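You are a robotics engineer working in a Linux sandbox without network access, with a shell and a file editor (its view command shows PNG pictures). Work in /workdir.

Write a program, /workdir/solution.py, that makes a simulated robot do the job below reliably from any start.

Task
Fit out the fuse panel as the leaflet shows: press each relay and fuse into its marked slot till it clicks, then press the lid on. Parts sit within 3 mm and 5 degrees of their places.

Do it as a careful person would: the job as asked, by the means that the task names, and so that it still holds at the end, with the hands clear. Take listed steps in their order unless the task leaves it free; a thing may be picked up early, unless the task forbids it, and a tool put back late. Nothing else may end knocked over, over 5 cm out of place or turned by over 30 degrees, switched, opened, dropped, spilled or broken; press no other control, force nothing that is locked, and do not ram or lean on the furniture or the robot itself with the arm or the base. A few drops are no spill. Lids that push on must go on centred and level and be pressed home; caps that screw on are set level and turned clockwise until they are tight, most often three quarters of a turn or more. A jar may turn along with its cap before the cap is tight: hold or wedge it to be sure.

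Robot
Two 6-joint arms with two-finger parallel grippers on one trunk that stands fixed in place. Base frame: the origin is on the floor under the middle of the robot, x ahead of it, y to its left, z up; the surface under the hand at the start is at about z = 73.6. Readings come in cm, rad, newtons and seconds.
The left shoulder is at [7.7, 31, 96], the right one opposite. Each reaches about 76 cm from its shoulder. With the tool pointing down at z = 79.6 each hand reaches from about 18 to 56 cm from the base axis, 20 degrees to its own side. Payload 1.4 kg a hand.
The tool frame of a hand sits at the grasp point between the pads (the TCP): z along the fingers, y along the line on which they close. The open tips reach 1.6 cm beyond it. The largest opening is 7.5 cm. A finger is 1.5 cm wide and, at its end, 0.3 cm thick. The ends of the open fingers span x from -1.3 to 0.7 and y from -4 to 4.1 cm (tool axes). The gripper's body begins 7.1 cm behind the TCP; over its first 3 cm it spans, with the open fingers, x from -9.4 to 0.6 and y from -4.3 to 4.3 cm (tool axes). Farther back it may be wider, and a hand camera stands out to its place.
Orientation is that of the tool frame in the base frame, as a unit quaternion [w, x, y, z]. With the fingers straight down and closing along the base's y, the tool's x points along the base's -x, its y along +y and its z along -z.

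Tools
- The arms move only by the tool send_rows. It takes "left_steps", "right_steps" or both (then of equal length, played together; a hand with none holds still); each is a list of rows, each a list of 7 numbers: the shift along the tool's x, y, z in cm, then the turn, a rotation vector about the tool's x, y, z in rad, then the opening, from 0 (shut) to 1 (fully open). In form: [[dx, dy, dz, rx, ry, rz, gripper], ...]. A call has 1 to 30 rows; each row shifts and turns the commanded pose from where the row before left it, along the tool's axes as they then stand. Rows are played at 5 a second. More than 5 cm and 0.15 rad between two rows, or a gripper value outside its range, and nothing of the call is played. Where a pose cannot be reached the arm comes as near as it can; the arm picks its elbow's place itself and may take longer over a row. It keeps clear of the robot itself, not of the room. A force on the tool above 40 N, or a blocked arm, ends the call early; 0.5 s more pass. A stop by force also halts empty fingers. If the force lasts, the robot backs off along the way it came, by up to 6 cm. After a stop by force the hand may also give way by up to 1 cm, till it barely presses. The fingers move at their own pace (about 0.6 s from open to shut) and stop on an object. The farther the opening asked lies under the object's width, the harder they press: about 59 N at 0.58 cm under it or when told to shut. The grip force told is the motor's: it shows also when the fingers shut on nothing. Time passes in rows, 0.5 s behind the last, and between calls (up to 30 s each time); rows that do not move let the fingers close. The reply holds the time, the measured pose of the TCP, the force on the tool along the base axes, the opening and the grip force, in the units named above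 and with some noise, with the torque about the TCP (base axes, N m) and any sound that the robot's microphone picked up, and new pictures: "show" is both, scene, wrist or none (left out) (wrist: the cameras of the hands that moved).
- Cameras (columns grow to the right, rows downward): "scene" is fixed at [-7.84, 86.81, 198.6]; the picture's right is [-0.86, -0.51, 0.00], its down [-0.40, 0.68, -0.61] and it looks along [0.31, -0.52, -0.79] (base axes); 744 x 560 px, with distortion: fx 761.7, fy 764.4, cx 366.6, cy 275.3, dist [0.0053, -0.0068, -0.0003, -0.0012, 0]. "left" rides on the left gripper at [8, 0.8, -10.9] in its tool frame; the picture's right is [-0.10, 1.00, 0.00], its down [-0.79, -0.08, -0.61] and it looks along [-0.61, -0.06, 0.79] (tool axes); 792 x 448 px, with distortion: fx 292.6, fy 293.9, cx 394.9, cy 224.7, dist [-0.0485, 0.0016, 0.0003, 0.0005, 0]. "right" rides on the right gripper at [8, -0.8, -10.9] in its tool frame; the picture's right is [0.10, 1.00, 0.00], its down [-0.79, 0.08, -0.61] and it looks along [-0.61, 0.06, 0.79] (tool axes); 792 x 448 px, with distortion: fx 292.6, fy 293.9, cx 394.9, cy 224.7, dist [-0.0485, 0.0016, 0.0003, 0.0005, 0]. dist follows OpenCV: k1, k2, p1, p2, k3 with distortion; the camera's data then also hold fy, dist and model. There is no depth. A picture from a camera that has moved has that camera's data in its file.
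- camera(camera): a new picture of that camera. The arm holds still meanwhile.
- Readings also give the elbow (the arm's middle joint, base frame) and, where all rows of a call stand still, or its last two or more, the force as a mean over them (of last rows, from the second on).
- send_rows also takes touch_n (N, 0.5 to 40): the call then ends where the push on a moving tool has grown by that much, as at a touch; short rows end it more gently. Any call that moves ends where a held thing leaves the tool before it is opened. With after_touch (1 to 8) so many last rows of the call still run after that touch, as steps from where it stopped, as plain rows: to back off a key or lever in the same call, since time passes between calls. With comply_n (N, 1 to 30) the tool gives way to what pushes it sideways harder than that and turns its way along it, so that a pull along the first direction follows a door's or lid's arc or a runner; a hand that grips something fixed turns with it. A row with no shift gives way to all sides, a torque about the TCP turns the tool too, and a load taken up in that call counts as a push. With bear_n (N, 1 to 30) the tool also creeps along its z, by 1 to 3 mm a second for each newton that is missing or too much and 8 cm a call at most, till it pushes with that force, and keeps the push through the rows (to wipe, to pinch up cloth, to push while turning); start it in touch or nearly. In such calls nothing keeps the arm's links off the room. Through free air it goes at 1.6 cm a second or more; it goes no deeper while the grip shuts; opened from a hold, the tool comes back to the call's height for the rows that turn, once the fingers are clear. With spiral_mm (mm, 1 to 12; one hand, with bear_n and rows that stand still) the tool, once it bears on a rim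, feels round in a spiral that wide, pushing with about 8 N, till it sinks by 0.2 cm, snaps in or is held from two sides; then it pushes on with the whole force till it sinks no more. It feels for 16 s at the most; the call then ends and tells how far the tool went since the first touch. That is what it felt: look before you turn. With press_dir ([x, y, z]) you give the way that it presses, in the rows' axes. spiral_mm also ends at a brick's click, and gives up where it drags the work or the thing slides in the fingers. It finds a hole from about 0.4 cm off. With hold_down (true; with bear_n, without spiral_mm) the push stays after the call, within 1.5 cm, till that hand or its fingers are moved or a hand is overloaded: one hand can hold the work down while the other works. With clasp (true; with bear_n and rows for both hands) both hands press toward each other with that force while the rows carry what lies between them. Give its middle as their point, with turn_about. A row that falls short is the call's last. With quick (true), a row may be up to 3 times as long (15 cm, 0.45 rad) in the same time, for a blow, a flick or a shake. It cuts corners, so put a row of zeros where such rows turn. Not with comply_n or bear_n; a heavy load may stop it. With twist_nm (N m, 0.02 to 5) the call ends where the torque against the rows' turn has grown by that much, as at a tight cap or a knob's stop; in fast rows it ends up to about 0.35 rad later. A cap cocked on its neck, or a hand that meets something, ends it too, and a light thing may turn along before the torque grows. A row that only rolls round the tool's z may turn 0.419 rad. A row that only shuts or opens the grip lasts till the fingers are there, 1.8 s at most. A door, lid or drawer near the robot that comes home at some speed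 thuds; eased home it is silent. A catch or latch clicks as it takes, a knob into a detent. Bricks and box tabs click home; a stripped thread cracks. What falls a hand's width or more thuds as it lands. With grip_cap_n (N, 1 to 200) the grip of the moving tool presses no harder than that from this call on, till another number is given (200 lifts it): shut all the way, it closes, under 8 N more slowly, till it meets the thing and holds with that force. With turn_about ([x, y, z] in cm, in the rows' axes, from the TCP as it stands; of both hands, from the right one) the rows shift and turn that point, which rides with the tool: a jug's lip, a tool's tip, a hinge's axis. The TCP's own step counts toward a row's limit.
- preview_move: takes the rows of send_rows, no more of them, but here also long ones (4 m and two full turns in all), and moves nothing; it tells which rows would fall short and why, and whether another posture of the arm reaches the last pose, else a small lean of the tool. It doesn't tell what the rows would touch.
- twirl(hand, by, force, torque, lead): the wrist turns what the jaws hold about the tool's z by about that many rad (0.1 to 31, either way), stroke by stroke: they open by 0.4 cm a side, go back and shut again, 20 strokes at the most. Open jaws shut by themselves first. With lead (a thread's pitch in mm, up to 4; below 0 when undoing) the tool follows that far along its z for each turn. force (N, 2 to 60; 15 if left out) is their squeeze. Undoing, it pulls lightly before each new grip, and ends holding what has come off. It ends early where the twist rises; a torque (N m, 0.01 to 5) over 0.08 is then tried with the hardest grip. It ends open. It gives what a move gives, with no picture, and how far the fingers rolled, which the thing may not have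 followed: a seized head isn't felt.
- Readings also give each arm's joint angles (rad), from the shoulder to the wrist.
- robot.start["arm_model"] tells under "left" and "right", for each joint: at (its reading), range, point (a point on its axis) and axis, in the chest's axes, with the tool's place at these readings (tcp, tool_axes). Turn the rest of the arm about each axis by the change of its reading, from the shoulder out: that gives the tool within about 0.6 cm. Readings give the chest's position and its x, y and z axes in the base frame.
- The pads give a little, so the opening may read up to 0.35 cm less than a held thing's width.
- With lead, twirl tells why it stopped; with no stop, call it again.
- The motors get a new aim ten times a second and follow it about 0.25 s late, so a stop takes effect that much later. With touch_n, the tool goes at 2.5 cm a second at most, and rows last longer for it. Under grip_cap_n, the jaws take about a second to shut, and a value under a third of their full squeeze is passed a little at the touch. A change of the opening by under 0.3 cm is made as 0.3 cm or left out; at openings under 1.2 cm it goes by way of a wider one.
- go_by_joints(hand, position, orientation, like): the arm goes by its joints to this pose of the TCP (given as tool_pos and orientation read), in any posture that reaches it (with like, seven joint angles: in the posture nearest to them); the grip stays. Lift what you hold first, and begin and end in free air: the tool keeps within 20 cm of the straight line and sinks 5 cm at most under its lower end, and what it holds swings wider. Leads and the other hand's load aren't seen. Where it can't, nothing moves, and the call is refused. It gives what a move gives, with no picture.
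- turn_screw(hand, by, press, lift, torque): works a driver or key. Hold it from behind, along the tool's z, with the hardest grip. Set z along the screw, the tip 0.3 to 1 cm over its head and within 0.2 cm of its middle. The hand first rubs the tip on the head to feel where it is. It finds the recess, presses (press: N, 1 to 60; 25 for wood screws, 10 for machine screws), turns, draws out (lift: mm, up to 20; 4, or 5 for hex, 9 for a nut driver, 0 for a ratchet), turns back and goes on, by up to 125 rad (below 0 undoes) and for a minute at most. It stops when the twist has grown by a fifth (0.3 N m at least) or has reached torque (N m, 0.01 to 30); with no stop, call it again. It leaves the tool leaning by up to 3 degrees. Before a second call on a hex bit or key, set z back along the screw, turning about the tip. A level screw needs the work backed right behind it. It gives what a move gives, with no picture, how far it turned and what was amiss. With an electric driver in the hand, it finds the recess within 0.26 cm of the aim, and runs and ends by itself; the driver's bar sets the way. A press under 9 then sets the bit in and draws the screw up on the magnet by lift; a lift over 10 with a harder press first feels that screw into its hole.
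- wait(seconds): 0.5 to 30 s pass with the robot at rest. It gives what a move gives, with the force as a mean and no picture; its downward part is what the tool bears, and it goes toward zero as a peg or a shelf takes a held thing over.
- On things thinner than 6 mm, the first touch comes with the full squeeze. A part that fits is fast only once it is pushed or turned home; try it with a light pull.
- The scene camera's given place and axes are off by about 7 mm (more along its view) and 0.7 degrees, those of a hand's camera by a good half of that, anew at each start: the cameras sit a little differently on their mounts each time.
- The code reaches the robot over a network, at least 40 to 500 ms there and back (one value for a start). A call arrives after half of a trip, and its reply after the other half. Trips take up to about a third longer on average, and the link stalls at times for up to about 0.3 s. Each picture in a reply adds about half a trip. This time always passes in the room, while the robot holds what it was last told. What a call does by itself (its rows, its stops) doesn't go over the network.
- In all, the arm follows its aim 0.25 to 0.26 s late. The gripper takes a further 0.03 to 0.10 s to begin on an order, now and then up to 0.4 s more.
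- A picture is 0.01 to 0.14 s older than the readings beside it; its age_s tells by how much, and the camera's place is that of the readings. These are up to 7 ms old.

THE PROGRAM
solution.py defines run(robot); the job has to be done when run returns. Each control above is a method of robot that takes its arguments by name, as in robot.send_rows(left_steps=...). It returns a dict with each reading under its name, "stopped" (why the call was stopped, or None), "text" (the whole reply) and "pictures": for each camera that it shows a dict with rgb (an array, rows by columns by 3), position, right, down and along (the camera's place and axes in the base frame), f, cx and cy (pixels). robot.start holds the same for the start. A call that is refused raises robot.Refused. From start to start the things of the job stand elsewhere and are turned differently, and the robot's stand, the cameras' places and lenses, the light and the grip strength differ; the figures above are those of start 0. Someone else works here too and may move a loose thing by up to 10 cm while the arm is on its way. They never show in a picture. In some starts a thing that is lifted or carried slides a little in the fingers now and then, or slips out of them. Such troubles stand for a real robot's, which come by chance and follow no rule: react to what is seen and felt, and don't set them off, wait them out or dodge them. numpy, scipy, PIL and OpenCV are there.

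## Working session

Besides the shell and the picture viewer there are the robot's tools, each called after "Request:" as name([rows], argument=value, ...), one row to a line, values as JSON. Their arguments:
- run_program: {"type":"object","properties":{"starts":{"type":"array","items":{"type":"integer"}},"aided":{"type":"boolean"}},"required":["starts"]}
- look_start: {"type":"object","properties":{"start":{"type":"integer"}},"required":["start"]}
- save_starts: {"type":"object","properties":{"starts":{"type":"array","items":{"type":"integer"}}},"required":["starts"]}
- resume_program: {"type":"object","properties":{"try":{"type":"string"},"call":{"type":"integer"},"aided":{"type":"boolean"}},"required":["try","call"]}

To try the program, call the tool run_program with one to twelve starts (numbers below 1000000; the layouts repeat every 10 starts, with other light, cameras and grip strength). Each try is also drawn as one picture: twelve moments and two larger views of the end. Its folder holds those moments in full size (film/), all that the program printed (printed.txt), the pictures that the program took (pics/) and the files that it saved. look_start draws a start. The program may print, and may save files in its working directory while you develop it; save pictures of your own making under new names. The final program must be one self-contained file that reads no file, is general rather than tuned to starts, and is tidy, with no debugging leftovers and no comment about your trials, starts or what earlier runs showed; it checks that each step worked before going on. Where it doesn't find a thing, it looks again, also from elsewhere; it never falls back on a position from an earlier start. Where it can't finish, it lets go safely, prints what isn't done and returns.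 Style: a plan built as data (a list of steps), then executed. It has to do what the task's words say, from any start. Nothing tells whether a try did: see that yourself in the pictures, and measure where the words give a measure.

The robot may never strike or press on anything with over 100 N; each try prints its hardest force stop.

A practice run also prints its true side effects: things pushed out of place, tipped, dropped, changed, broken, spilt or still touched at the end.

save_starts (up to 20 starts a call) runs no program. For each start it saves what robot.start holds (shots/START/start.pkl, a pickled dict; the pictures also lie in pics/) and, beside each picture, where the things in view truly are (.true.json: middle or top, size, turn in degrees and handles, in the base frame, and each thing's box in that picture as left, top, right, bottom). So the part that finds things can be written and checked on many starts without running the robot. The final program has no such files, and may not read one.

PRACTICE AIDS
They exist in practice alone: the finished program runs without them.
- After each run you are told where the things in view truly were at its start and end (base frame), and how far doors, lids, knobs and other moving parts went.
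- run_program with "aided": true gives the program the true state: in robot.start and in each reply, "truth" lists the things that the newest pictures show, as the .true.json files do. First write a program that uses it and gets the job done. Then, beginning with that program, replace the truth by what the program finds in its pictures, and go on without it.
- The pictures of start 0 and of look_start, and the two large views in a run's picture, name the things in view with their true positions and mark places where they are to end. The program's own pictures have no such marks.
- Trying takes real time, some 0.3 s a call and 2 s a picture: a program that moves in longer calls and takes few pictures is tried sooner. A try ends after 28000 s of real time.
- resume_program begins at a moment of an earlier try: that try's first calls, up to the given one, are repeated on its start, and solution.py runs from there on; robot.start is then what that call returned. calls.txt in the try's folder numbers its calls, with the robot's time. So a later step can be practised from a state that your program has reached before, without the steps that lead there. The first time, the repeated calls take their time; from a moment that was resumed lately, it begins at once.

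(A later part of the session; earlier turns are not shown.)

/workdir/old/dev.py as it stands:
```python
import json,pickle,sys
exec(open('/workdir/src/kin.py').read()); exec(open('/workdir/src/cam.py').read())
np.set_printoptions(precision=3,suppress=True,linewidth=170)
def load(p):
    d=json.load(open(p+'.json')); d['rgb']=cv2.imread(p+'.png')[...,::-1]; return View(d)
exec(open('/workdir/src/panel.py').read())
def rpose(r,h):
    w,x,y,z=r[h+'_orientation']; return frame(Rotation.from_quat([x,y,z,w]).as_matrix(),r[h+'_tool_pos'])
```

```bash
cd /workdir && cat build.py; cat dev.py; cat calls.py; cat probe.py
```

```text
import sys,glob
files=[f for f in sorted(glob.glob('/workdir/src/[0-9]*.py'))]+[a for a in sys.argv[1:] if a.endswith('.py')]
parts=[open(f).read().strip('\n') for f in files]
if 'dev' in sys.argv: parts+=['OPT = '+repr(dict(a.split('=') for a in sys.argv if '=' in a)),open('/workdir/src/zz_dev.py').read()]
s='\n\n\n'.join(parts)+'\n'
compile(s,'solution.py','exec'); open('/workdir/solution.py','w').write(s); print(len(s.splitlines()),'lines')
import os
os.environ['OMP_NUM_THREADS']=os.environ['OPENBLAS_NUM_THREADS']='1'
import json,pickle,sys,glob,time
from copy import copy
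for f in sorted(glob.glob('/workdir/src/[0-9]*.py')): exec(compile(open(f).read(),f,'exec'))
np.set_printoptions(precision=2,suppress=True,linewidth=200)
def picture(p):
    d=json.load(open(p+'.json')); d['rgb']=cv2.imread(p+'.png')[...,::-1]; return d
class Fake:
    def __init__(s,start): s.start=start
def shot(n): return Fake(pickle.load(open(f'/workdir/shots/{n}/start.pkl','rb')))
def tile(ims,cols,out='/workdir/v/m.png'):
    h=max(i.shape[0] for i in ims);w=max(i.shape[1] for i in ims)
    M=np.zeros(((len(ims)+cols-1)//cols*h,cols*w,3),np.uint8)
    for k,i in enumerate(ims): M[k//cols*h:k//cols*h+i.shape[0],k%cols*w:k%cols*w+i.shape[1]]=np.clip(i if i.ndim==3 else i[...,None],0,255)
    cv2.imwrite(out,M[...,::-1])
def load(run, cls=None):
    """Rebuilds the observer and all views of a run."""
    d=pickle.load(open(f'/workdir/runs/{run}/log.pkl','rb'))
    o=(cls or Observer)(Fake(d['start'])); o.d=d; o.run=run
    fs=sorted((f for f in glob.glob(f'/workdir/runs/{run}/pics/*.png') if 'scene' not in f),key=lambda f:(int(f.split('/')[-1].split('_')[0]),f))
    k=-1;last=None
    for rec in d['views']:
        if (rec['call'],rec['arm'])!=last:
            k+=1;last=rec['call'],rec['arm']
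            pos=(d['calls'][rec['call']-1][1] if rec['call'] else d['start'])[rec['arm']+'_tool_pos']
            def ok(f):
                j=json.load(open(f[:-4]+'.json')); return rec['arm'] in f and length((camera_pose(j)@inverse(o.arms[rec['arm']=='right'].nominal_mount))[:3,3]-pos)<.1
            while k<len(fs) and not ok(fs[k]): k+=1
        rec['file']=fs[k][:-4] if k<len(fs) else None
    return o
def view(o,rec,own=True):
    a=o.arms[rec['arm']=='right']; a.trail=rec['trail']; a.width=rec['width']
    if own and len(rec['errors'])==len(USUAL_ERRORS): a.adopt(rec['errors'])
    v=View(picture(rec['file']),a); v.call=rec['call']; v.rec=rec
    return v
def truth(o,upto=None):
    T={}
    for r in [o.d['start']]+[c[1] for c in o.d['calls'][:upto]]:
        for t in r.get('truth',[]): T[(t['name'],*t['centre'])]=t
    return list(T.values())
def calibrated(run,cls=None):
    G,E=pickle.load(open('/workdir/v/calib.pkl','rb'))[run]
    o=load(run,cls)
    for a,e in zip(o.arms,E): a.adopt(e)
    o.views=[view(o,r,False) for r in o.d['views']]
    o.panel=Thing('panel',PANEL,G); o.bench.things.append(o.panel); o.bench.level=G[2,3]-4; o.bench.chart(o.views)
    return o
def draw(v,things,im=None,sc=1):
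    im=cv2.resize(v.rgb,None,fx=sc,fy=sc,interpolation=cv2.INTER_CUBIC) if im is None else im
    for t in things:
        for box in apply(t.pose,t.shape.corners):
            if apply(inverse(v.pose),box)[:,2].min()<2: continue
            p=(v.project(box)+.5)*sc-.5
            for i in range(8):
                for b in (1,2,4):
                    if not i&b: cv2.line(im,tuple((p[i]*16).astype(int).tolist()),tuple((p[i|b]*16).astype(int).tolist()),(255,0,255),1,cv2.LINE_AA,4)
    return im
def true_pose(t):
    y=np.radians(t['yaw']); c=np.array(t['centre'],float)
    if t['name']=='maxi fuse': y+=np.pi/2
    if t['name'] in('maxi fuse','relay'): c-=.6*heading(y)
    return c,y
def stocked(run,cls=None):
    o=calibrated(run,cls); S=[PANEL,FUSE,RELAY,LID,*STANDS]
    o.bench.things=[o.panel]+[Thing(k,[s for s in S if np.allclose(s.half,b[0,1],atol=.15)][0],p) for k,b,p in pickle.load(open('/workdir/v/stock.pkl','rb'))[run][1:]]
    o.bench.chart(o.views); return o
def crop(v,t,size=160,cm=7,lines=True):
    c=v.project(t.place); r=cm/2*v.lens[0,0]/apply(inverse(v.pose),t.place)[2]; sc=size/2/r
    w=copy(v); A=np.array([[sc,0,size/2-sc*c[0]],[0,sc,size/2-sc*c[1]],[0,0,1]]); w.lens=A@v.lens; w.rgb=cv2.warpAffine(v.rgb,A[:2],(size,size),flags=cv2.INTER_CUBIC)
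    return draw(w,[t] if lines else [])
def state(path):
    """A Worker saved by a dev run."""
    import re
    S=re.search(r'start(\d+)|cache/(\d+)',path); S=S.group(1) or S.group(2)
    N=dict(PANEL=PANEL,FUSE=FUSE,RELAY=RELAY,LID=LID,S0=STANDS[0],S1=STANDS[1],robot=ROBOT)
    class L(pickle.Unpickler):
        def persistent_load(s,k): return PanelPrint(LEAFLET) if k=='marks' else N[k] if k in N else globals()[k]
    return L(open(glob.glob(path)[0],'rb')).load()[1]
def surveyed(run):
    """The Worker after take_stock, with the survey's views."""
    W=state(f'runs/{run}/state4_*.pkl'); n=int(glob.glob(f'runs/{run}/state4_*.pkl')[0].split('_')[-1][:-4])
    o=load(run); o.arms=W.arms; W.o=o
    W.views=[view(o,r,False) for r in o.d['views'] if r['call']<=n]
    return W
def save(W,path):
    N=dict(PANEL=PANEL,FUSE=FUSE,RELAY=RELAY,LID=LID,S0=STANDS[0],S1=STANDS[1],robot=W.robot)
    class Sv(pickle.Pickler):
        def persistent_id(s,o):
            if o is ROBOT: return 'robot'
            if isinstance(o,PanelPrint): return 'marks'
            if isinstance(o,Shape): return next((k for k,v in N.items() if v is o),None)
            if isinstance(o,type) and o.__module__==Arm.__module__: return o.__name__
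    Sv(open(path,'wb')).dump((4,W))
ROBOT=Fake(None)
def lean_of(T): return round(np.degrees(np.arctan2(-T[2,0],-T[2,2])))
"""calls.py run from to"""
from dev import *
d=pickle.load(open(f'/workdir/runs/{sys.argv[1]}/log.pkl','rb'))
for c in range(int(sys.argv[2]),int(sys.argv[3])+1):
    kw,r=d['calls'][c-1]; n=kw.get('hand') or ('left' if 'left_steps' in kw else 'right'); p=np.array(r[n+'_tool_pos'])
    T=[t for t in r.get('truth',[]) if t['name'] in('relay','maxi fuse','fuse panel lid')]
    t=min(T,key=lambda t:length(t['centre']-p),default=None)
    print(c,n[0],len(kw.get(n+'_steps',[])),p,r[n+'_wrist_force'],r[n+'_width'],r[n+'_grip_force'],t and (t['centre'],t['yaw'],t['tilt']))
def run(robot):
    seen = {}
    for r in (robot.start, robot.camera(camera="scene")):
        for t in r.get("truth", []):
            seen[tuple(t["centre"])] = t
    for c, t in sorted(seen.items(), key=lambda x: x[1]["name"]):
        print(t["name"][:9], c, t.get("yaw"), t.get("tilt"), t.get("foot_top_z"))
```

```bash
cd /workdir && cat src/86_planning.py
```

```text
# ---------------------------------------------------------------- planning

BATCH = 700
FINGER_ROOM = 1.4
SLOT_ROOM = 0.9
TIP_CORNERS = np.array([[0.7, 0, 1.6], [-0.8, 0, 1.6]])
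HALF_TURNS = level_pose(np.array([0, np.pi]))


def grasps(shape):
    """The tool poses, in the thing's frame, by which it may be held. Those that reach farthest hold it short of its middle."""
    pitches = np.radians([12, 24, 34, 42, 48, 53, 57, 61, 64, 68, 78, 90, 102, 115, 124, 130, 137])
    pitches = [*-pitches[:3], 0, *pitches[:10]] if shape is LID else [*-pitches, 0, *pitches]
    yaw, pitch = grid(np.arange(0, 4, 2 if shape is FUSE else 1) * np.pi / 2, pitches).T
    axes = tool_axes(yaw, pitch)
    if shape is FUSE:
        tips = heading(yaw) * (np.sign(pitch) * (0.4 - 0.75 * np.abs(np.cos(pitch))))[:, None]
        return frame(axes, tips - axes @ TIP_CORNERS.mean(axis=0))
    short = np.interp(np.abs(pitch), np.radians([53, 64, 78]), [0, 0.6, 0])[:, None] * shape.grip[1] * [1, 1, 0]
    return frame(axes, shape.grip[0] - axes[..., 2] * (short + [1, 1, 1.4 if shape is LID else 1]))


def grip_width(shape, grasp=frame()):
    return 2 * shape.grip[1] @ np.abs(grasp[:3, 1])


def finger_room(thing):
    return SLOT_ROOM if thing.seated else FINGER_ROOM


@dataclass
class Move:
    """The arm takes the thing by that tool pose in its frame, and brings it to the goal pose.

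    Used as a rake, the thing goes on from there by the pull, and draws the part along.
    """

    cost: float
    action: str = ""
    thing: Thing = None
    arm: Arm = None
    grasp: np.ndarray = None
    goal: np.ndarray = None
    part: Thing = None
    pull: np.ndarray = None


def easiest(moves):
    return min(moves, key=lambda move: move.cost, default=Move(np.inf))


class Planner(Finder):
    """Chooses how to take a thing, and where to put it down on its way."""

    def __init__(self, robot):
        super().__init__(robot)
        self.failed = {arm: [] for arm in self.arms}

    def loose(self, kind=None):
        return [thing for thing in self.bench.things if thing.shape in (FUSE, RELAY, LID)
                and not thing.seated and kind in (None, thing.kind)]

    def reach(self, points):
        return np.min([length(points[..., :2] - arm.kin.base[:2]) for arm in self.arms], axis=0)

    def effort(self, tools, obstacles, opening, hover):
        """How awkward the tool poses are for each arm (last axis); infinite where they cannot be taken."""
        costs = np.full((len(tools), 2), np.inf)
        for (side, arm), first in product(enumerate(self.arms), range(0, len(tools), BATCH)):
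            postures = arm.kin.solve(self.bench.over(tools[first:first + BATCH, None], np.array([0, hover])))
            margins = arm.margin(postures).min(axis=1)
            reached = np.flatnonzero(margins > 0.016)
            if len(reached):
                postures, margins, reached = postures[reached], margins[reached], first + reached
                centres, radii = arm.balls(postures[:, 0], opening)
                above = (centres[..., 2] - radii - 0.5 * (radii > 1.5)).min(axis=1) > self.bench.level - 0.1
                room = obstacles.clearance(arm, postures, opening, self.partner_balls(arm)).min(axis=1)
                cost = 0.08 / margins + 0.3 / np.maximum(room + 0.25, 0.01) + 6 * np.maximum(tools[reached, 2, 2] + 0.6, 0)
                cost += sum(2 * np.exp(-length(postures[:, 0] - bad) ** 2 / 0.05) for bad in self.failed[arm])
                costs[reached, side] = np.where(above & (room > -0.1), cost, np.inf)
        return costs

    def grasp_effort(self, shape, poses, obstacles, room=FINGER_ROOM, hover=5):
        """The effort for each pose of the thing, each grasp and each arm."""
        holds = grasps(shape)
        up = poses[:, None, 2:3, :3] @ holds[:, :3, :3]
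        level = (np.abs(up[..., 0, 1]) < 0.1) & (up[..., 0, 2] < -0.4) & (up[..., 0, 0] < 0.7)
        pose, grasp = np.nonzero(level | (shape is LID) & (np.abs(up[..., 0, 1]) > 0.7))
        costs = np.full((len(poses), len(holds), 2), np.inf, np.float32)
        costs[pose, grasp] = self.effort(poses[pose] @ holds[grasp], obstacles, grip_width(shape) + room, hover)
        return costs

    def least_effort(self, thing):
        return self.grasp_effort(thing.shape, thing.pose[None], self.bench.without(thing)).min()

    def stops(self, shape, obstacles, count=22):
        """Poses in which a thing can be put down with room to spare, spread over the reach of the arms."""
        radius = length(shape.points).max()
        spots = grid(np.arange(-10, 70, 2), np.arange(-90, 90, 2), [self.bench.level])
        free = np.minimum(obstacles.flat[..., 0], self.bench.inland - 4 * (shape is not LID))
        room = look_up(free, spots) - min(radius, 8)
        spots, room = (values[(room > 2) & (self.reach(spots) < 51 + radius)] for values in (spots, room))
        chosen, apart = [], np.full(len(spots), 99.0)
        for _ in range(min(count, len(spots))):
            chosen.append(np.argmax(apart * np.minimum(room, 6)))
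            apart = np.minimum(apart, length(spots - spots[chosen[-1]]))
        spot, turn, rest = grid(range(len(chosen)), range(16), range(1 if shape is FUSE else len(shape.rests))).astype(int).T
        poses = level_pose((turn + spot / count) * np.pi / 8, spots[chosen][spot]) @ shape.rests[rest]
        return poses[look_up(free, apply(poses, shape.points)).min(axis=-1) > 1.5]

    def may_be_tilted(self, thing, obstacles):
        points = apply(thing.pose, thing.shape.points)
        return look_up(obstacles.flat, points)[:, 0].min() < 0.3 or points[:, 2].min() > self.bench.level + 0.5

    def blocker(self, shape, seat):
        """A loose part that has to go, to make room for the hand at the seat."""
        parts = [None, *(thing for thing in self.loose() if thing.small or shape is not LID)]
        for count, part in enumerate(parts, 1):
            if np.isfinite(self.grasp_effort(shape, seat[None], self.bench.without(*parts[:count]), 0.3, shape.hover).min()):
                return part
        return None

    def outlook(self, thing, seat, obstacles, regrasps=True):
        """The goals for the held thing, the two seats first, and the effort to go by each goal, grasp and arm."""
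        shape, seats = thing.shape, seat @ HALF_TURNS
        fitting = 2 * self.grasp_effort(shape, seats, obstacles, 0.3, shape.hover)
        if not regrasps:
            return seats, fitting
        stops, to_go = self.stops(shape, obstacles), fitting.min(axis=0)
        handling = self.grasp_effort(shape, stops, obstacles)
        onward = length((stops - seat)[:, :3, 3])
        detour = 1.5 + 0.004 * (length(stops[:, :3, 3] - thing.place) + onward)
        detour += 0.2 * (shape is LID) * np.maximum(35 - onward, 0)
        for _ in range(4):
            by_stop = handling + ((handling + to_go).min(axis=(1, 2)) + detour)[:, None, None]
            to_go = np.minimum(to_go, by_stop.min(axis=0, initial=np.inf))
        return np.concatenate([seats, stops]), np.concatenate([fitting, by_stop])

    def plan_carry(self, thing, seat, direct=True, shunned=()):
        """The first move on the easiest way to the seat, over any number of regrasps.

        Unless it is direct, this move puts the thing down away from its present place and from the shunned ones.
        """
        obstacles = self.bench.without(thing)
        taking = self.grasp_effort(thing.shape, thing.pose[None], obstacles, finger_room(thing))[0]
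        if np.isinf(taking.min()):
            return Move(np.inf)
        tilted = self.may_be_tilted(thing, obstacles) and not thing.seated
        for regrasps in (False, True):
            goals, efforts = self.outlook(thing, seat, obstacles, regrasps)
            totals = taking + efforts + 3 * (tilted & (goals[:, 2, :3] @ thing.pose[2, :3] < 0.9))[:, None, None]
            totals[:2] += 9 * tilted
            if not direct:
                totals[:2] = totals[length(goals[:, None, :3, 3] - [thing.place, *shunned]).min(axis=1) < 10] = np.inf
            if totals.min() < 2.5:
                break
        goal, grasp, side = np.unravel_index(totals.argmin(), totals.shape)
        return Move(totals.min(), "fit" if goal < 2 else "carry", thing, self.arms[side], grasps(thing.shape)[grasp], goals[goal])

    def plan_put_down(self, arm):
        """Where the held thing is best put: back in its place, or else near it."""
        thing, obstacles = arm.load, self.bench.without(arm.load)
        stops = np.concatenate([thing.pose[None], self.stops(thing.shape, obstacles)])
        costs = self.effort(stops @ inverse(arm.hold), obstacles, arm.width + FINGER_ROOM, 3)[:, self.arms.index(arm)]
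        costs[0] += 9 * self.may_be_tilted(thing, obstacles)
        costs += 0.02 * length(difference(thing.pose, stops) * [1, 1, 1, 10, 10, 10])
        return Move(costs.min(), "put_down", thing, arm, inverse(arm.hold), stops[costs.argmin()])

    def plan_push(self, thing):
        """How a thing that stands in its seat is best taken, from as nearly above as can be, to be pushed home."""
        holds = grasps(thing.shape)
        costs = self.grasp_effort(thing.shape, thing.pose[None], self.bench.without(thing), finger_room(thing))[0]
        costs = costs + 3 * (1 + holds[:, 2, 2:3])
        grasp, side = np.unravel_index(costs.argmin(), costs.shape)
        return Move(costs.min(), "push", thing, self.arms[side], holds[grasp], thing.pose)

    def way_home(self, obstacles):
        """A chart of how far a thing has to be dragged, round the others, to be within easy reach."""
        points = MAP_ORIGIN + 2 * CELL * np.stack(np.meshgrid(*(np.arange(size // 2) for size in MAP_SIZE)), axis=-1)
        reach, room, inland = self.reach(points), obstacles.flat[::2, ::2, 0], self.bench.inland[::2, ::2]
        toll = (0.5 + 1.5 * (room < 2) + 6 * (room < 1.2) + 9 * (inland == 0) + np.clip(reach - 66, 0, 9) / 6).astype(np.float32)
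        way = np.where((reach < 50) & (room > 4) & (inland > 12), 0, 999).astype(np.float32)
        for step in range(120):
            kernel = cv2.getStructuringElement(cv2.MORPH_CROSS if step % 2 else cv2.MORPH_RECT, (3, 3))
            way = np.minimum(way, cv2.erode(way, kernel) + toll * (1 if step % 2 else 1.4))
        return cv2.resize(way, MAP_SIZE)

    def touches(self, thing, arm):
        """Tool poses in which the fingertips rest on the thing's top."""
        yaws = np.arange(0, 2 * np.pi, 0.13)
        yaw, lean, roll = np.vstack([grid(yaws, np.arange(-0.55, 0.7, 0.1), [0]),
                                     grid(yaws, np.arange(0.5, 1.15, 0.1), [-1.2, 1.2])]).T
        axes = tool_axes(yaw, lean) @ rot(np.outer(roll, UP))
        tips, outward = lowest(apply(frame(axes), TIP_CORNERS)), unit((thing.top - arm.kin.base) * [1, 1, 0])
        return frame(axes, thing.top - tips + 0.3 * np.abs(axes[:, 2, 1:2]) * UP + 0.15 * outward)

    def slides(self, thing, obstacles, to_go=0):
        """The ways to slide the thing, as steps, and how much is left to do after each; infinite where it is blocked."""
        distance, direction, turn = grid([1, 2.5, 4.5, 7, 10, 14], np.arange(24) * np.pi / 12, [0, -0.45, 0.45, -0.9, 0.9]).T
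        shares = np.linspace(0, 1, 13)[:, None]
        places = thing.place + (shares * distance)[..., None] * heading(direction)
        slides = level_pose(shares * turn, places) @ frame(origin=-thing.place)
        room = look_up(np.minimum(obstacles.flat[..., 0], self.bench.inland), apply(slides @ thing.pose, thing.shape.points))
        crowding = np.maximum(0.5 - room, 0).sum(axis=-1)
        free, after = crowding.max(axis=0) <= crowding[0] + 0.5, np.full(len(turn), np.inf)
        ends, way = slides[-1, free] @ thing.pose, self.way_home(obstacles)
        gain = look_up(way, thing.place) - look_up(way, ends[:, :3, 3])
        taking = (2 * self.grasp_effort(thing.shape, ends, obstacles) + 0.3 * to_go).min(axis=(1, 2))
        after[free] = np.minimum(taking, np.where(gain > 1, 9, np.inf)) - 0.1 * np.minimum(gain, 30)
        return slides, after + 0.03 * distance + np.abs(turn)

    def plan_drag(self, thing, seat):
        """The fingertips bear on the thing behind its middle, so that it does not tip, and slide it nearer."""
        obstacles, best = self.bench.without(thing), Move(np.inf)
        to_go = self.outlook(thing, seat, obstacles)[1].min(axis=0)
        for side, arm in enumerate(self.arms):
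            tools = self.touches(thing, arm)
            tools = tools[np.isfinite(self.effort(raised(tools, 0.4), self.bench.without(), 0.9, 3)[:, side])]
            if not len(tools) or np.isinf(to_go.min()):
                continue
            slides, after = self.slides(thing, obstacles, to_go - to_go.min())
            pulls = unit(apply(slides[-1], thing.place) - thing.place)
            to_edge = 1 / np.abs(pulls @ thing.pose[:3, :3] / thing.shape.half).max(axis=1, keepdims=True)
            behind = 0.5 * pulls * np.minimum(to_edge, 1.6) * (1.35 if thing.shape is RELAY else 1)
            starting = self.effort(tools, obstacles, 0.9, 3)[:, side] + np.abs(tools[:, 2, 1])
            for tool in tools[np.argsort(starting + self.random.uniform(0, 1, len(tools)))[:25]]:
                usable = np.flatnonzero(np.isfinite(after) & ((slides[-1, :, 0, 1] == 0) | (abs(tool[2, 1]) < 0.1)))
                usable = usable[np.argsort(after[usable])[:60]]
                ways = slides[::6, usable] @ shifted(tool, -behind[usable])
                efforts = self.effort(ways.reshape(-1, 4, 4), obstacles, 0.9, 3)[:, side].reshape(3, -1)
                costs = 5 + to_go.min() + abs(tool[2, 1]) + after[usable] + 2 * efforts.mean(axis=0)
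                if costs.min(initial=np.inf) < best.cost:
                    goal = slides[-1, usable[costs.argmin()]] @ thing.pose
                    best = Move(costs.min(), "drag", thing, arm, inverse(thing.pose) @ ways[0, costs.argmin()], goal)
        return best

    def plan_topple(self, thing):
        """A fuse that stands on edge is laid flat by a stroke of the shut fingers across its top."""
        moves, everything, others = [], self.bench.without(), self.bench.without(thing)
        for (side, arm), way in product(enumerate(self.arms), np.outer([-3.4, 3.4], thing.pose[:3, 0])):
            tools = shifted(self.touches(thing, arm), -2 * unit(way) - 0.8 * UP)
            efforts = self.effort(tools, everything, 0.9, 3) + self.effort(shifted(tools, way), others, 0.9, 3)
            edgewise = tools[:, :3, 0] @ unit(way)
            costs = efforts[:, side] + np.abs(tools[:, 2, 1]) + np.maximum(2 * edgewise, -9 * edgewise)
            touch = inverse(thing.pose) @ tools[costs.argmin()]
            moves.append(Move(costs.min(), "topple", thing, arm, touch, shifted(thing.pose, way)))
        return easiest(moves)

    def plan_tug(self, lid):
        """A lid that is hard to grasp is drawn nearer by a pinch of its handle, too slight and askew to lift it by."""
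        obstacles, before = self.bench.without(lid), self.least_effort(lid)
        leans = np.radians([53, 57, 61, 64, 65, 66, 67, 68])
        yaw, skew, lean, lift = grid(np.arange(4) * np.pi / 2, np.linspace(-0.18, 0.18, 5), leans, [0, 0.2, 0.45, 0.7]).T
        axes = tool_axes(yaw + skew, lean)
        tips = LID.grip[0] + heading(yaw) * (1 - LID.grip[1]) + np.outer(0.5 + lift, UP)
        pinches = frame(axes, tips - axes @ TIP_CORNERS.mean(axis=0))
        efforts = self.effort(lid.pose @ pinches, obstacles, FULL_OPENING, 3) + 4 * (np.abs(skew) + lift)[:, None]
        if np.isinf(efforts.min()) or before < 2:
            return Move(np.inf)
        pinch, side = np.unravel_index(efforts.argmin(), efforts.shape)
        slides, after = self.slides(lid, obstacles)
        goals = slides[-1] @ lid.pose
        costs = np.where(after < before, after, np.inf) + 0.2 * length(goals[:, :3, 3] - lid.place)
        costs += self.effort(goals @ pinches[pinch], obstacles, FULL_OPENING, 3)[:, side]
        return Move(costs.min(), "tug", lid, self.arms[side], pinches[pinch], goals[costs.argmin()])

    def plan_slide(self, thing, seat):
        return self.plan_topple(thing) if thing.on_edge else self.plan_drag(thing, seat) if thing.small else self.plan_tug(thing)

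    def rakings(self, thing, lid):
        """Poses in which the lid, on its side, slants down over the thing's far edge, with the pull and the cost of each."""
        slides, after = self.slides(thing, self.bench.without(thing))
        straight = np.flatnonzero(np.isfinite(after) & (slides[-1, :, 0, 1] == 0) & (length(slides[-1, :, :3, 3]) > 2))
        choices = grid(straight, [-0.2, 0, 0.2], [0.15, 0.3, 0.55], [-1, 1], [0.4, 1.4], [-1, 0, 1])
        slide, skew, slant, side, beyond, aside = choices.T
        pulls = slides[-1, slide.astype(int), :3, 3]
        costs = after[slide.astype(int)] + 0.3 * np.maximum(self.reach(thing.place + pulls), 66)
        costs += np.abs(skew) + 2 * np.abs(aside) + 2 * (slant < 0.2) - 3 * beyond
        yaw = np.arctan2(-pulls[:, 1], -pulls[:, 0]) + skew
        on_side = rot(np.outer(side * np.pi / 2, UP)) @ tool_axes(np.pi / 2, np.pi / 2).T
        turned = frame(tool_axes(yaw, np.pi / 2 - slant) @ on_side)
        corners = apply(thing.pose, thing.shape.corners[0]) - thing.place
        ahead = (heading(yaw) @ corners.T).max(axis=1) + beyond
        edge = ahead[:, None] * heading(yaw) + aside[:, None] * heading(yaw + np.pi / 2)
        edge[:, 2] = corners[:, 2].max() - beyond * np.tan(slant)
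        poses = shifted(turned, thing.place + edge - lowest(apply(turned, LID.corners[0])))
        ways, obstacles = shifted(poses, np.linspace(0, pulls, 6)), self.bench.without(thing, lid)
        flanks = LID.points[np.abs(LID.points[:, 0]) == LID.half[0]]
        clear = np.all([obstacles.distance(apply(way, flanks)).min(axis=-1) > 0.3 for way in ways], axis=0)
        efforts = sum(self.grasp_effort(LID, ways[end, clear], obstacles, 0.3, LID.hover) for end in (0, -1))
        return poses[clear], pulls[clear], costs[clear] + (efforts + self.taking_effort(lid)).min(axis=(1, 2), initial=np.inf)

    def taking_effort(self, lid):
        """How hard it is to get hold of the lid by each grasp and arm: where it lies, or after it is put down elsewhere."""
        obstacles = self.bench.without(lid)
        efforts = self.grasp_effort(LID, np.concatenate([lid.pose @ HALF_TURNS, self.stops(LID, obstacles)]), obstacles)
        efforts[2:] += 2
        return efforts.min(axis=0)
```

```bash
cd /workdir && cat src/zz_dev.py; cat src/84_finding.py
```

```text
# ---- DEV
cv2.setNumThreads(1)
import pickle, time, traceback, functools, os, glob, io
np.set_printoptions(precision=2, suppress=True, linewidth=220)
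LOGF = open('log.txt', 'w')
CALLS = []; VIEWS = []; MOVES = []; W = None; TRUTH = {}; QUIET = []; SETBACKS = []
DEG = np.array([1, 1, 1, 57.3, 57.3, 57.3])
def log(*a): print(f'[{len(CALLS)} {CALLS[-1][1].get("clock", 0) if CALLS else 0:.0f}s]', *a, file=LOGF, flush=True)
class Spy:
    def __init__(s, robot): s.r = robot; s.start = robot.start; s.Refused = robot.Refused
    def send_rows(s, **kw): return s.note(kw, s.r.send_rows(**kw))
    def go_by_joints(s, **kw): return s.note(kw, s.r.go_by_joints(**kw))
    def note(s, kw, r):
        CALLS.append((kw, {k: v for k, v in r.items() if k not in ('pictures', 'text')}))
        extra = [l for l in r['text'].split('\n') if not l.startswith(('left_', 'right_', 'chest', 'clock', 'left joints', 'right joints', 'stops so far'))]
        if r['stopped'] or extra: log('  !!', r['stopped'], extra)
        if os.path.exists('/workdir/STOP') or r['clock'] > s.start['clock'] + float(OPT.get('cap', 2400)) or len(SETBACKS) > int(OPT.get('setbacks', 20)): raise KeyboardInterrupt
        return r
    def __getattr__(s, n): return getattr(s.r, n)
def hook(cls, name, pre=False):
    def deco(f):
        old = globals()[name] if cls is None else getattr(cls, name)
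        def safe(*a, **k):
            try: f(*a, **k)
            except Exception: log('hook', traceback.format_exc())
        @functools.wraps(old)
        def new(*a, **k):
            if pre: safe(*a, **k)
            r = old(*a, **k)
            if not pre: safe(r, *a, **k)
            return r
        if cls is None: globals()[name] = new
        else: setattr(cls, name, new)
    return deco
after = hook
def before(cls, name): return hook(cls, name, True)
Thing.rest = property(lambda s: np.argmax(s.shape.rests[:, 2, :3] @ s.pose[2, :3]))
SHAPES = [PANEL, FUSE, RELAY, LID, *STANDS]
def lean_of(T): return round(np.degrees(np.arctan2(-T[2, 0], -T[2, 2])))
def true_near(p):
    T = [t for t in CALLS[-1][1].get('truth', []) if t['name'] in ('relay', 'maxi fuse', 'fuse panel lid')]
    t = min(T, key=lambda t: length(np.array(t['centre']) - p), default=None)
    return t and (t['centre'], t['yaw'], t['tilt'])
@after(View, '__init__')
def _(r, v, picture, arm):
    v.call = len(CALLS)
    v.rec = dict(call=v.call, arm=arm.name, trail=v.trail, width=v.width, errors=arm.errors.copy(), load=arm.load and arm.load.kind, hold=arm.hold, snaps=[],
                 things=W and [(t.kind, SHAPES.index(t.shape), t.pose, t.seated) for t in W.bench.things])
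    VIEWS.append(v.rec)
@after(None, 'snap')
def _(r, view, shape, guess, spread, reach=.45, held=False):
    if not W.views and not QUIET:
        view.rec['snaps'].append((next(i for i, s in enumerate(SHAPES) if any((b == shape).all() for b in s.boxes)), guess, spread, reach, held, *r))
        log('    snap', view.call, 'held' * held, difference(guess, r[0]) * DEG, f'{r[1]:.2f}')
@after(Arm, 'play')
def _(r, arm, commands, **k): MOVES.append((len(CALLS), arm.name, np.array(commands), arm.joints))
@after(Observer, 'take_in')
def _(r, s, *a):
    off = np.array([difference(s.panel.pose, v.pose @ v.sighting[0]) for v in s.views if v.sighting]) * DEG
    log('calib', [sum(v.arm is a and bool(v.sighting) for v in s.views) for a in s.arms], s.panel.place, np.degrees(rotvec(s.panel.pose)[2:]), 'rms', np.sqrt((off ** 2).mean(0)))
@after(Finder, 'spot')
def _(r, s, t, *a, **k):
    QUIET.clear(); r.colour > .3 and log('  spot', t.kind, np.array([r.colour, r.overall, r.clarity]), r.pose[:3, 3], Thing('', t.shape, r.pose).rest)
@before(Finder, 'spot')
def _(*a): QUIET.append(1)
@before(Worker, 'make')
def _(s, m):
    if m.thing: log('MOVE', m.action, m.thing.kind, m.arm.name, f'{m.cost:.1f}', 'lean', lean_of(m.thing.pose @ m.grasp), lean_of(m.goal @ m.grasp), 'X' * int(abs(m.grasp[1, 1]) < .5), m.thing.place, m.goal[:3, 3], 'rest', m.thing.rest)
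@after(Handler, 'settle')
def _(r, s, arm, pose, *a): log('    settled', difference(pose, arm.pose) * DEG)
@after(Handler, 'pick')
def _(r, s, m): log('  picked', m.arm.width, difference(inverse(m.grasp), m.arm.hold) * DEG)
@after(Fitter, 'seen_seat')
def _(r, s, arm, view, seat): log('  seat', difference(seat, r) * DEG)
@after(Fitter, 'rub')
def _(r, s, arm, seat, *sh): log('  rub', difference(seat, r)[:2], true_near(seat[:3, 3]))
@after(Fitter, 'bear_down')
def _(r, s, arm, seat, force): log('  bear', force, f'{r:.2f}', difference(seat, arm.pose @ arm.hold) * DEG, arm.reply[arm.name + '_wrist_force'], true_near(seat[:3, 3]))
@after(Imprint, 'slide')
def _(r, s, view):
    view.rec['imprint'] = s.pivot
    if r is not None: log('  SLID', apply(r, s.pivot) - s.pivot, np.degrees(rotvec(r))[1:2])
@after(Setback, '__init__')
def _(r, e, *a): log('SETBACK', *a); SETBACKS.append(a)
NAMED = dict(PANEL=PANEL, FUSE=FUSE, RELAY=RELAY, LID=LID, S0=STANDS[0], S1=STANDS[1], **{k: v for k, v in globals().items() if isinstance(v, type) and v.__module__ == Arm.__module__})
class Saver(pickle.Pickler):
    def persistent_id(s, o):
        if isinstance(o, Spy): return 'robot'
        if isinstance(o, PanelPrint): return 'marks'
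        if isinstance(o, (type, Shape)): return next((k for k, v in NAMED.items() if v is o), None)
class Loader(pickle.Unpickler):
    def persistent_load(s, k): return PanelPrint(LEAFLET) if k == 'marks' else NAMED[k]
def dump(robot): pickle.dump(dict(start=robot.start, calls=CALLS, views=VIEWS, moves=MOVES), open('log.pkl', 'wb'))
def run(robot):
    global W
    t = time.time(); NAMED['robot'] = spy = Spy(robot); first = 0
    cache = f"/workdir/cache/{os.getcwd().split('start')[-1]}.pkl"
    try:
        if OPT.get('state') or (OPT.get('cache') and os.path.exists(cache)):
            first, W = Loader(open(OPT.get('state') or cache, 'rb')).load()
            if not OPT.get('state'):
                for a in W.arms: a.joints = a.command = a.kin.rest; a.take(robot.start); a.opening = FULL_OPENING
            if OPT.get('fresh'):
                for a in W.arms: a.take(robot.start); a.command = a.joints; a.opening = min(a.width, 7.5); a.anchor()
        else: W = Worker(spy)
        def wrap(i, step):
            def act(w, *a):
                if i >= 4: Saver(open(f'state{i}_{len(CALLS)}.pkl', 'wb')).dump((i, W)); dump(robot)
                log('STEP', i, step.title)
                try: getattr(W, step.action.__name__)(*a)
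                except Setback as e: log('NOT DONE', step.title, e); raise
                if i == 3: Saver(open(cache, 'wb')).dump((4, W))
            return Step(step.stage, step.title, act, step.arguments, step.always)
        ex = 'experiment' in globals()
        plan = [wrap(i, s) for i, s in enumerate(PLAN) if i >= first and (i < 4 or not ex and i in eval(OPT.get('steps', 'range(99)')))]
        for step, reason in execute(W, plan).items(): print(f"Not done: {step.title} ({reason}).")
        if ex: experiment(W)
    except BaseException: log(traceback.format_exc()); print(traceback.format_exc()[-400:])
    log('END real', round(time.time() - t), 'cpu', round(time.process_time()), 'MB', __import__('resource').getrusage(0).ru_maxrss >> 10)
    dump(robot)
# ---------------------------------------------------------------- finding things

SURE_MATCH = 1.6


@dataclass
class Match:
    """How well the colour fits, how well everything does, and how clear it is which way the blades point."""

    colour: float
    overall: float
    clarity: float
    pose: np.ndarray


class Finder(Observer):
    """Keeps track of where the loose things are."""

    def hidden(self, thing, view, pose=None):
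        """The share of the thing's grip that other things hide in the view."""
        middle, half = thing.shape.grip
        corners = apply(thing.pose if pose is None else pose, middle + 0.8 * CORNERS * half)
        rays = np.linspace(corners, view.pose[:3, 3], 60)
        heights = look_up(self.bench.heights([other for other in self.bench.things if other is not thing]), rays)
        return np.any(rays[..., 2] < self.bench.level + heights, axis=0).mean()

    def best_views(self, views, thing, pose):
        def worth(view):
            ray = (view.pose - pose)[:3, 3]
            shown = sample(view.clear, view.project(pose[:3, 3] + CORNERS * [2, 2, 1])).mean()
            return shown and (shown * (1 - 0.9 * self.hidden(thing, view, pose))) ** 3 * ray[2] ** 2 / length(ray) ** 4

        return [view for view in sorted(views, key=worth, reverse=True)[:5] if worth(view) > 0]

    def spot(self, thing, views, area, rest):
        """The best match for the thing, resting in that way, within an area of the bench.

        The lid has to be dark from top to foot, which tells it from the drawings on the leaflet.
        """
        shape = thing.shape
        half = np.abs(rest[:3, :3]) @ shape.half
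        heights = rest[2, 3] + half[2] * np.array([1, -0.9] if shape is LID else [1])
        score, centre, yaw = best_rectangle(self.bench.overlay(views, thing.kind, heights) * area, half[:2])
        ground = level_pose(yaw, [*centre, self.bench.level])
        views = self.best_views(views, thing, ground @ rest)
        turns = level_pose(np.arange(0, 4, 1 if shape is RELAY else 2) * np.pi / 2) @ rest
        evidence = 0.1 * (length(rotvec(inverse(thing.pose) @ ground @ turns)) < np.pi / 4)
        steps, shares = [np.zeros(6)], [0.05]
        for view in views:
            pose, share = snap(view, shape.body, ground @ rest, level_spread(rest))
            steps.append(difference(ground, pose @ inverse(rest)) * [1, 1, 0, 0, 0, 1])
            shares.append(share)
            evidence += [share * blade_evidence(view, shape, pose @ inverse(rest) @ turn) for turn in turns]
        pose = nudge(ground, np.average(steps, axis=0, weights=np.square(shares))) @ turns[evidence.argmax()]
        agreement = sum(snap(view, shape.body, pose, level_spread(pose, 0, 0), 0.2)[1] for view in views) / max(len(views), 1)
        second, first = np.sort(evidence)[-2:] / (sum(shares) + 0.5)
        return Match(score, score + agreement + first, first - second, pose)

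    def identify(self, thing, views, area, rests, levels=(0,)):
        """The best convincing match for the thing in the area, on the tops at those levels where nothing else lies."""
        others = self.bench.heights([other for other in self.bench.things if other not in (thing, self.panel)])
        others = np.maximum(others, PANEL_HEIGHT * (self.bench.heights([self.panel]) > PANEL_HEIGHT / 2))
        small, matches = thing.small, []
        area = area & (self.bench.inland > 0) & (small * self.bench.fixed == 0)
        for level, rest in product(levels, rests):
            vacant = area & (np.abs(others - level) < 0.1)
            for _ in range(3 if small else 1):
                match = self.spot(thing, views, vacant, raised(rest, level))
                if match.colour > 0.4 and match.overall > 1.2 * small + 0.3 * (level > 0):
                    match.overall += 0.15 * (rest[2, :3] @ thing.pose[2, :3] > 0.9) - 0.3 * (level > 0)
                    matches.append(match)
                if match.colour < 0.4 or match.overall > SURE_MATCH:
                    break
                vacant &= fill_hull(blank_map(), cells(apply(match.pose, thing.shape.corners[0])), 1) == 0
        return max(matches, key=lambda match: match.overall, default=None)

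    def enter(self, things, views):
        """Puts those of the things on the chart that the views show, and gives the others."""
        for thing in things:
            match = self.identify(thing, views, self.bench.top, thing.shape.rests[:1])
            if match:
                thing.pose = match.pose
                thing.lost = thing.small and (match.clarity < 0.1 or match.overall < SURE_MATCH)
                self.bench.things.append(thing)
        return [thing for thing in things if thing not in self.bench.things]

    def take_stock(self):
        self.bench.things = [self.panel]
        large = [("stand", shape) for shape in STANDS] + [("lid", LID)]
        for stock in large, [(kind, shape_of(kind)) for row in LEAFLET[::-1] for kind in row]:
            missing = [Thing(kind, shape, self.panel.pose) for kind, shape in stock]
            missing = self.enter(missing, self.views)
            for look_again in self.fill_gaps, self.look_afresh:
                missing = missing and self.enter(missing, look_again())
            self.bench.chart(self.views)
        pale = [thing for thing in self.bench.things if thing.kind in ("FAN", "MAIN")]
        for thing, kind in zip(sorted(pale, key=self.whiteness), sorted(thing.kind for thing in pale)):
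            thing.kind = kind
        self.views = []
        self.choose_parking()

    def whiteness(self, thing):
        """The main relay is lighter and a little warmer than the fans' relays."""
        top, values, weights = thing.place + grid([-0.6, 0, 0.6], [-0.6, 0, 0.6], [1.4]), [0.0], [1e-6]
        for view in self.best_views(self.views, thing, thing.pose):
            red, green, blue = np.median(sample(view.rgb, view.project(top)), axis=0) + 1
            shown = np.median(sample(likeness(view, thing.kind) * view.clear, view.project(top)))
            values.append(np.log(green * red / blue / view.brightness))
            weights.append((shown * unit(view.pose[:3, 3] - thing.place)[2]) ** 2)
        return np.average(values, weights=weights)

    def refine(self, thing, view, reach):
        """Corrects the thing's pose from a close picture; tells whether the picture shows it there."""
        if self.hidden(thing, view) > 0.3:
            return False
        spread = level_spread(thing.pose, 0.5, 0.03) if thing.shape is LID or thing.seated else level_spread(thing.pose)
        pose, share = snap(view, thing.shape.grip, thing.pose, spread, reach)
        agrees = share > (0.2 if thing.shape is LID else 0.33)
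        if thing.shape is FUSE and share < 0.6:
            crosswise = frame(rot(np.pi / 2 * UP) @ pose[:3, :3], pose[:3, 3])
            agrees &= snap(view, thing.shape.grip, crosswise, spread, reach)[1] < share + 0.1
        turn = rotvec(pose @ inverse(thing.pose)) * UP
        if agrees and not (thing.seated and length(turn) > 0.08):
            thing.pose = frame(rot(turn) @ thing.pose[:3, :3], [*pose[:2, 3], thing.place[2]])
        return agrees

    def confirm(self, thing, view):
        if not self.refine(thing, view, 0.8) and not (thing.vouched or thing.seated):
            thing.lost = True
            raise Setback(f"the {thing.kind} is not where it was")
        thing.vouched = False

    def search(self, thing):
        """Looks for a thing round its last place, then all over the bench. A thing that is not found is forgotten."""
        around = thing.place * [1, 1, 0] + grid(np.arange(-12, 13, 3), np.arange(-12, 13, 3), [self.bench.level])
        near = fill_hull(blank_map(), cells(around + length(thing.shape.half) * np.sign(around - thing.place)), 1) > 0
        tops = [0] if thing.shape is LID else [0, 2 * STANDS[0].half[2], PANEL_HEIGHT, 2 * LID.half[2]]
        rounds, views, thing.lost = [(self.bench_points(), 9, self.bench.top, tops)], [], True
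        if thing in self.bench.things:
            rounds.insert(0, (around, 3, near, [0]))
        for points, count, area, levels in rounds:
            views += self.scan(points, count, (12, 30))
            match = self.identify(thing, views, area, thing.shape.rests, levels)
            if match:
                break
        self.bench.things = [other for other in self.bench.things if other is not thing]
        if match:
            thing.vouched = length(match.pose[:3, 3] - thing.place) < 0.7
            thing.pose, thing.lost = match.pose, False
            self.bench.things.append(thing)
```

```bash
cd /workdir && ls -la runs/052_start147 | head; cat runs/052_start147/pics/688_left.json; echo; cat src/80_moving.py; sed -n 1,200p src/60_bench.py
```

```text
total 1644
drwxr-xr-x   4 agent agent    4096 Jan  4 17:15 .
drwxr-xr-x 235 agent agent   12288 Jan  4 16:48 ..
-rw-r--r--   1 agent agent   14381 Jan  1  1970 calls.txt
drwxr-xr-x   2 agent agent    4096 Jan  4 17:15 film
-rw-r--r--   1 agent agent 1501340 Jan  1  1970 film.png
drwxr-xr-x   2 agent agent   20480 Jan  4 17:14 pics
-rw-r--r--   1 agent agent     342 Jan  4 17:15 printed.txt
-rw-r--r--   1 agent agent  118480 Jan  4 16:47 solution.py
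{"position": [35.27, 36.15, 82.91], "right": [0.9964, 0.022, 0.0811], "down": [-0.074, -0.2288, 0.9706], "along": [0.0399, -0.9732, -0.2264], "f": 292.6, "cx": 394.9, "cy": 224.7, "fy": 293.9, "dist": [-0.0485, 0.0016, 0.0003, 0.0005, 0], "model": "radial", "age_s": 0.033}
# ---------------------------------------------------------------- moving about

BENCH_UNDER_CHEST = 22.0


class Mover:
    """Takes the hands from place to place, clear of everything known."""

    def __init__(self, robot):
        self.robot = robot
        chest = frame(np.transpose(robot.start["chest axes"]), robot.start["chest position"])
        self.arms = [Arm(robot, name, chest) for name in ("left", "right")]
        self.random = np.random.default_rng(0)
        hands = [apply(arm.pose, CORNERS * 12) for arm in self.arms]
        self.bench = Bench(chest[2, 3] - BENCH_UNDER_CHEST, chest, hands)
        self.parking = {arm: self.drawn_in(arm, arm.joints[0]) for arm in self.arms}

    def drawn_in(self, arm, swing):
        place = arm.kin.base * [1, 1, 0] + 19 * heading(swing) + (self.bench.level + 28) * UP
        return arm.kin.within(arm.kin.solve(frame(tool_axes(swing, 0.0), place)), 0.16)

    def choose_parking(self):
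        """An idle arm waits as far out to its side as there is room."""
        obstacles = self.bench.without()
        for arm, swing in product(self.arms, np.arange(-0.3, 1.2, 0.15)):
            posture = self.drawn_in(arm, swing * np.sign(arm.kin.base[1]))
            centres, radii = arm.balls(posture, FULL_OPENING)
            if (obstacles.distance(centres) - radii).min() > 2:
                self.parking[arm] = posture

    def partner(self, arm):
        return self.arms[arm is self.arms[0]]

    def partner_balls(self, arm, parked=True):
        other = self.partner(arm)
        posture = self.parking[other] if parked else other.posture
        centres, radii = other.balls(posture, other.opening)
        hand = apply(other.kin.forward(posture), [[0, 0, -2], [-4.4, 0, -8], [7, 0, -11.5]])
        return np.vstack([hand, centres[radii > 3.5]]), np.append([6, 7.5, 4], radii[radii > 3.5]) + 2

    def park(self, arm):
        if np.abs(arm.posture - self.parking[arm]).max() > 0.1:
            self.travel(arm, self.parking[arm], alone=False)

    def route(self, arm, goal, obstacles):
        """Postures that lead to the goal: up, across by way of a free posture, and down."""
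        kin, start = arm.kin, arm.posture
        other = self.partner_balls(arm, parked=False)
        ends = kin.forward(np.array([start, goal]))
        lifted = kin.solve(raised(ends[:, None], np.array([0, 3, 6, 10, 15, 22])))
        first, last = np.repeat(lifted[0], 6, axis=0), np.tile(lifted[1], (6, 1))
        best = (np.inf, np.inf, None)
        for spread in (0, 0.15, 0.15, 0.3, 0.3, 0.3, 0.3, 0.5, 0.5, 0.5, 0.5, 0.5, 0.7, 0.7, 0.7, 0.7):
            middle = (first + last) / 2 + spread * self.random.normal(size=first.shape)
            inner = [kin.within(posture, 0.16) for posture in (first, middle, last)]
            corners = np.array(np.broadcast_arrays(start, *inner, goal))
            way = np.vstack([np.linspace(a, b, n) for a, b, n in zip(corners, corners[1:], (6, 16, 16, 6))])
            tool = kin.forward(way)
            centres, radii = arm.balls(way, arm.width)
            room = np.minimum(obstacles.clearance(arm, way, max(arm.width, arm.opening), other),
                              (centres[..., 2] - radii).min(axis=-1) - self.bench.level)
            cost = np.abs(np.diff(corners, axis=0) * [1.5, 1.5, 1, 1, 1, 0.7]).max(axis=-1).sum(axis=0)
            if arm.load:
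                load = apply(tool @ arm.hold, arm.load.shape.points)
                gaps = [obstacles.distance(load), obstacles.trunk_distance(load), load[..., 2] - self.bench.level]
                room = np.minimum(room, np.min(gaps, axis=(0, -1)))
                cost += 8 * (not arm.load.small) * (1 - (tool @ arm.hold)[..., 2, 2].min(axis=0))
                cost += 3 * (look_up(self.bench.inland, tool[..., :3, 3]) < 6).mean(axis=0)
            moved = [length(centres - centres[end]).min(axis=-1) for end in (0, -1)]
            wanted = np.minimum(np.minimum(room[0] + 0.25 * moved[0], room[-1] + 0.25 * moved[1]) - 0.2, 2.5)
            lack = np.maximum(wanted - room, 0).max(axis=0)
            cost += 4 * lack + 20 * np.maximum(np.minimum(wanted, 0.8) - room, 0).max(axis=0)
            choice = cost.argmin()
            if cost[choice] < best[0]:
                best = cost[choice], lack[choice], corners[1:, choice]
            if best[1] < 0.3:
                break
        if best[1] > 2:
            raise Setback(f"the {arm.name} arm has no free way")
        return best[2]

    def travel(self, arm, goal, beside=None, alone=True, **options):
        if alone:
            self.park(self.partner(arm))
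        postures = self.route(arm, goal, self.bench.without(arm.load, beside))
        arm.follow(arm.reading_at(postures), **options)
# ---------------------------------------------------------------- the bench

CELL = 0.25
MAP_ORIGIN = np.array([-45.0, -115.0])
MAP_SIZE = (640, 920)
TALL, WALL = 32.0, 200.0
PLATE_CENTRE, PLATE_HALF = np.array([0, 0, -12.2]), np.array([17.7, 45.7, 2.4])


def disc(radius):
    return cv2.getStructuringElement(cv2.MORPH_ELLIPSE, (2 * round(radius / CELL) + 1,) * 2)


def opened(mask, radius):
    return cv2.morphologyEx(mask.astype(np.uint8), cv2.MORPH_OPEN, disc(radius)) > 0


def distance_to(mask):
    return np.minimum(cv2.distanceTransform((~mask).astype(np.uint8), cv2.DIST_L2, 5) * CELL, 99)


def cells(points):
    return (np.asarray(points)[..., :2] - MAP_ORIGIN) / CELL


def look_up(chart, points):
    index = np.clip(cells(points) + 0.5, 0, np.array(MAP_SIZE) - 1).astype(np.int32)
    return chart[index[..., 1], index[..., 0]]


def blank_map():
    return np.zeros(MAP_SIZE[::-1], np.float32)


class Bench:
    """What is known of the bench top: its level, where it is bare, and the things on it."""

    def __init__(self, level, chest, hands):
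        self.level, self.chest, self.things = level, chest, []
        self.robot_outline = np.vstack([apply(chest, CORNERS * (PLATE_HALF + 6)), *hands])
        self.top = self.bare = blank_map() > 0
        self.fixed = self.inland = blank_map()

    def from_above(self, view, image, height=0.0):
        to_world = np.array([[CELL, 0, MAP_ORIGIN[0]], [0, CELL, MAP_ORIGIN[1]], [0, 0, self.level + height], [0, 0, 1]])
        return view.from_above(image, to_world, MAP_SIZE)

    def sharpness(self, view, height=0.0):
        """How many of the view's pixels fall on each square cm at that height; none do behind large things."""
        x, y = (MAP_ORIGIN[i] + CELL * np.arange(MAP_SIZE[i], dtype=np.float32) - view.pose[i, 3] for i in (0, 1))
        above = view.pose[2, 3] - self.level - height
        density = view.lens[0, 0] ** 2 * above / (np.add.outer(y ** 2, x ** 2) + above ** 2) ** 1.5
        density, eye = np.clip(density, 0, 150).astype(np.float32), view.pose[:3, 3]
        for thing in self.things:
            rays = apply(thing.pose, thing.shape.corners[0, 1::2]) - eye
            if not (thing.small or thing.lost) and 1 < -rays[0, 2] < above:
                fill_hull(density, cells(eye + [rays, rays * above / -rays[0, 2]]), 0)
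        return density * self.from_above(view, cv2.erode(view.clear, np.ones((9, 9))), height)

    def chart(self, views):
        """Marks as bare what any view shows as bench, and as tall what no known thing explains."""
        votes = sum(self.from_above(view, cv2.erode(benchness(view.rgb), np.ones((2, 2)))) * self.sharpness(view)
                    for view in views)
        count, labels, stats, _ = cv2.connectedComponentsWithStats(opened(votes > 4, 1).astype(np.uint8))
        if count < 2:
            raise Setback("the bench is not in sight")
        areas = stats[1:, cv2.CC_STAT_AREA]
        outline = np.argwhere(np.isin(labels, 1 + np.flatnonzero(areas > 0.15 * areas.max())))[:, ::-1]
        self.top = fill_hull(blank_map(), outline, 1) > 0
        self.bare = self.top & (votes > 4)
        room = fill_hull(blank_map(), np.vstack([outline, cells(self.robot_outline)]), 1) > 0
        plate = fill_hull(blank_map(), cells(apply(self.chest, CORNERS * PLATE_HALF)), 1) > 0
        self.inland = distance_to(plate | ~self.top)
        unknown = self.top & ~self.bare & (distance_to(plate) > 6) & (distance_to(self.heights(self.things) > 0) > 1.5)
        self.fixed = np.where(room, np.where(opened(unknown, 2.5), TALL, 0), WALL).astype(np.float32)

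    def overlay(self, views, kind, heights):
        """How much each place looks like the kind of thing at all of those heights, over all views."""
        total, weights = blank_map(), blank_map() + 20
        for view in views:
            weight, alike = np.min([self.sharpness(view, height) for height in heights], axis=0) ** 1.5, likeness(view, kind)
            total += weight * np.min([self.from_above(view, alike, height) for height in heights], axis=0)
            weights += weight
        return total / weights

    def over(self, poses, height):
        """The poses raised by that height; near the robot's plate, which overhangs the bench, on a slant away from it."""
        local, core = (inverse(self.chest) @ poses)[..., :3, 3], PLATE_HALF - 3
        away = (local - np.clip(local, -core, core)) * [1, 1, 0] @ self.chest[:3, :3].T
        return shifted(raised(poses, height), unit(away) * np.clip(7.5 - length(away), 0, height)[..., None])

    def heights(self, things):
        boxes = [box for thing in things for box in apply(thing.pose, thing.shape.corners)]
        chart = blank_map()
        for box in sorted(boxes, key=lambda box: box[:, 2].max()):
            fill_hull(chart, cells(box), box[:, 2].max() - self.level)
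        return chart

    @contextmanager
    def imagined(self, more=(), less=()):
        """For planning ahead: the bench as it would be with more or fewer things on it."""
        things, self.things = self.things, [thing for thing in (*self.things, *more) if thing not in less]
        try:
            yield
        finally:
            self.things = things

    def without(self, *things):
        return Obstacles(self, np.maximum(self.fixed, self.heights([t for t in self.things if t not in things])))


class Obstacles:
    """Tells how far points are from the things on the bench and from the robot's trunk."""

    STEPS = np.array([1.05, 1.9, 2.9, 4.1, 5.1, 7.1, 10, TALL, WALL], np.float32)

    def __init__(self, bench, heights):
        self.bench = bench
        self.flat = np.stack([distance_to(heights > low) for low in (0, *self.STEPS[:-1])], axis=-1)

    def distance(self, points):
        flat = look_up(self.flat, points)
        above = (points[..., 2:] - self.bench.level).astype(np.float32) - self.STEPS
        return np.where(flat > 0, np.hypot(flat, np.maximum(above, 0)), np.maximum(above, -2)).min(axis=-1)

    def trunk_distance(self, points):
        local = apply(inverse(self.bench.chest), points)
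        beyond = np.abs(local - PLATE_CENTRE) - PLATE_HALF
        plate = length(np.maximum(beyond, 0)) + np.minimum(beyond.max(axis=-1), 0)
        x, y, z = np.moveaxis(local, -1, 0)
        shoulders = np.sqrt((x - 6) ** 2 + (np.abs(y) - 30) ** 2 + (z - np.clip(z, -8, 1)) ** 2) - 7.4
        return np.minimum(np.minimum(plate, shoulders), np.hypot(x + 2, y) - 6)

    def clearance(self, arm, postures, opening, other=None):
        """The least room between the arm and anything but the bench top."""
        centres, radii = arm.balls(postures, opening)
        room = (self.distance(centres) - radii).min(axis=-1)
        trunk = self.trunk_distance(centres) - np.clip(radii + 0.4, 2, 3.9)
        trunk[..., -7:-4] = 9
        room = np.minimum(room, trunk.min(axis=-1))
        if other is not None:
            big = radii > 1.55
            for centre, radius in zip(*other):
                room = np.minimum(room, (length(centres[..., big, :] - centre) - radii[big]).min(axis=-1) - radius)
        return room
```

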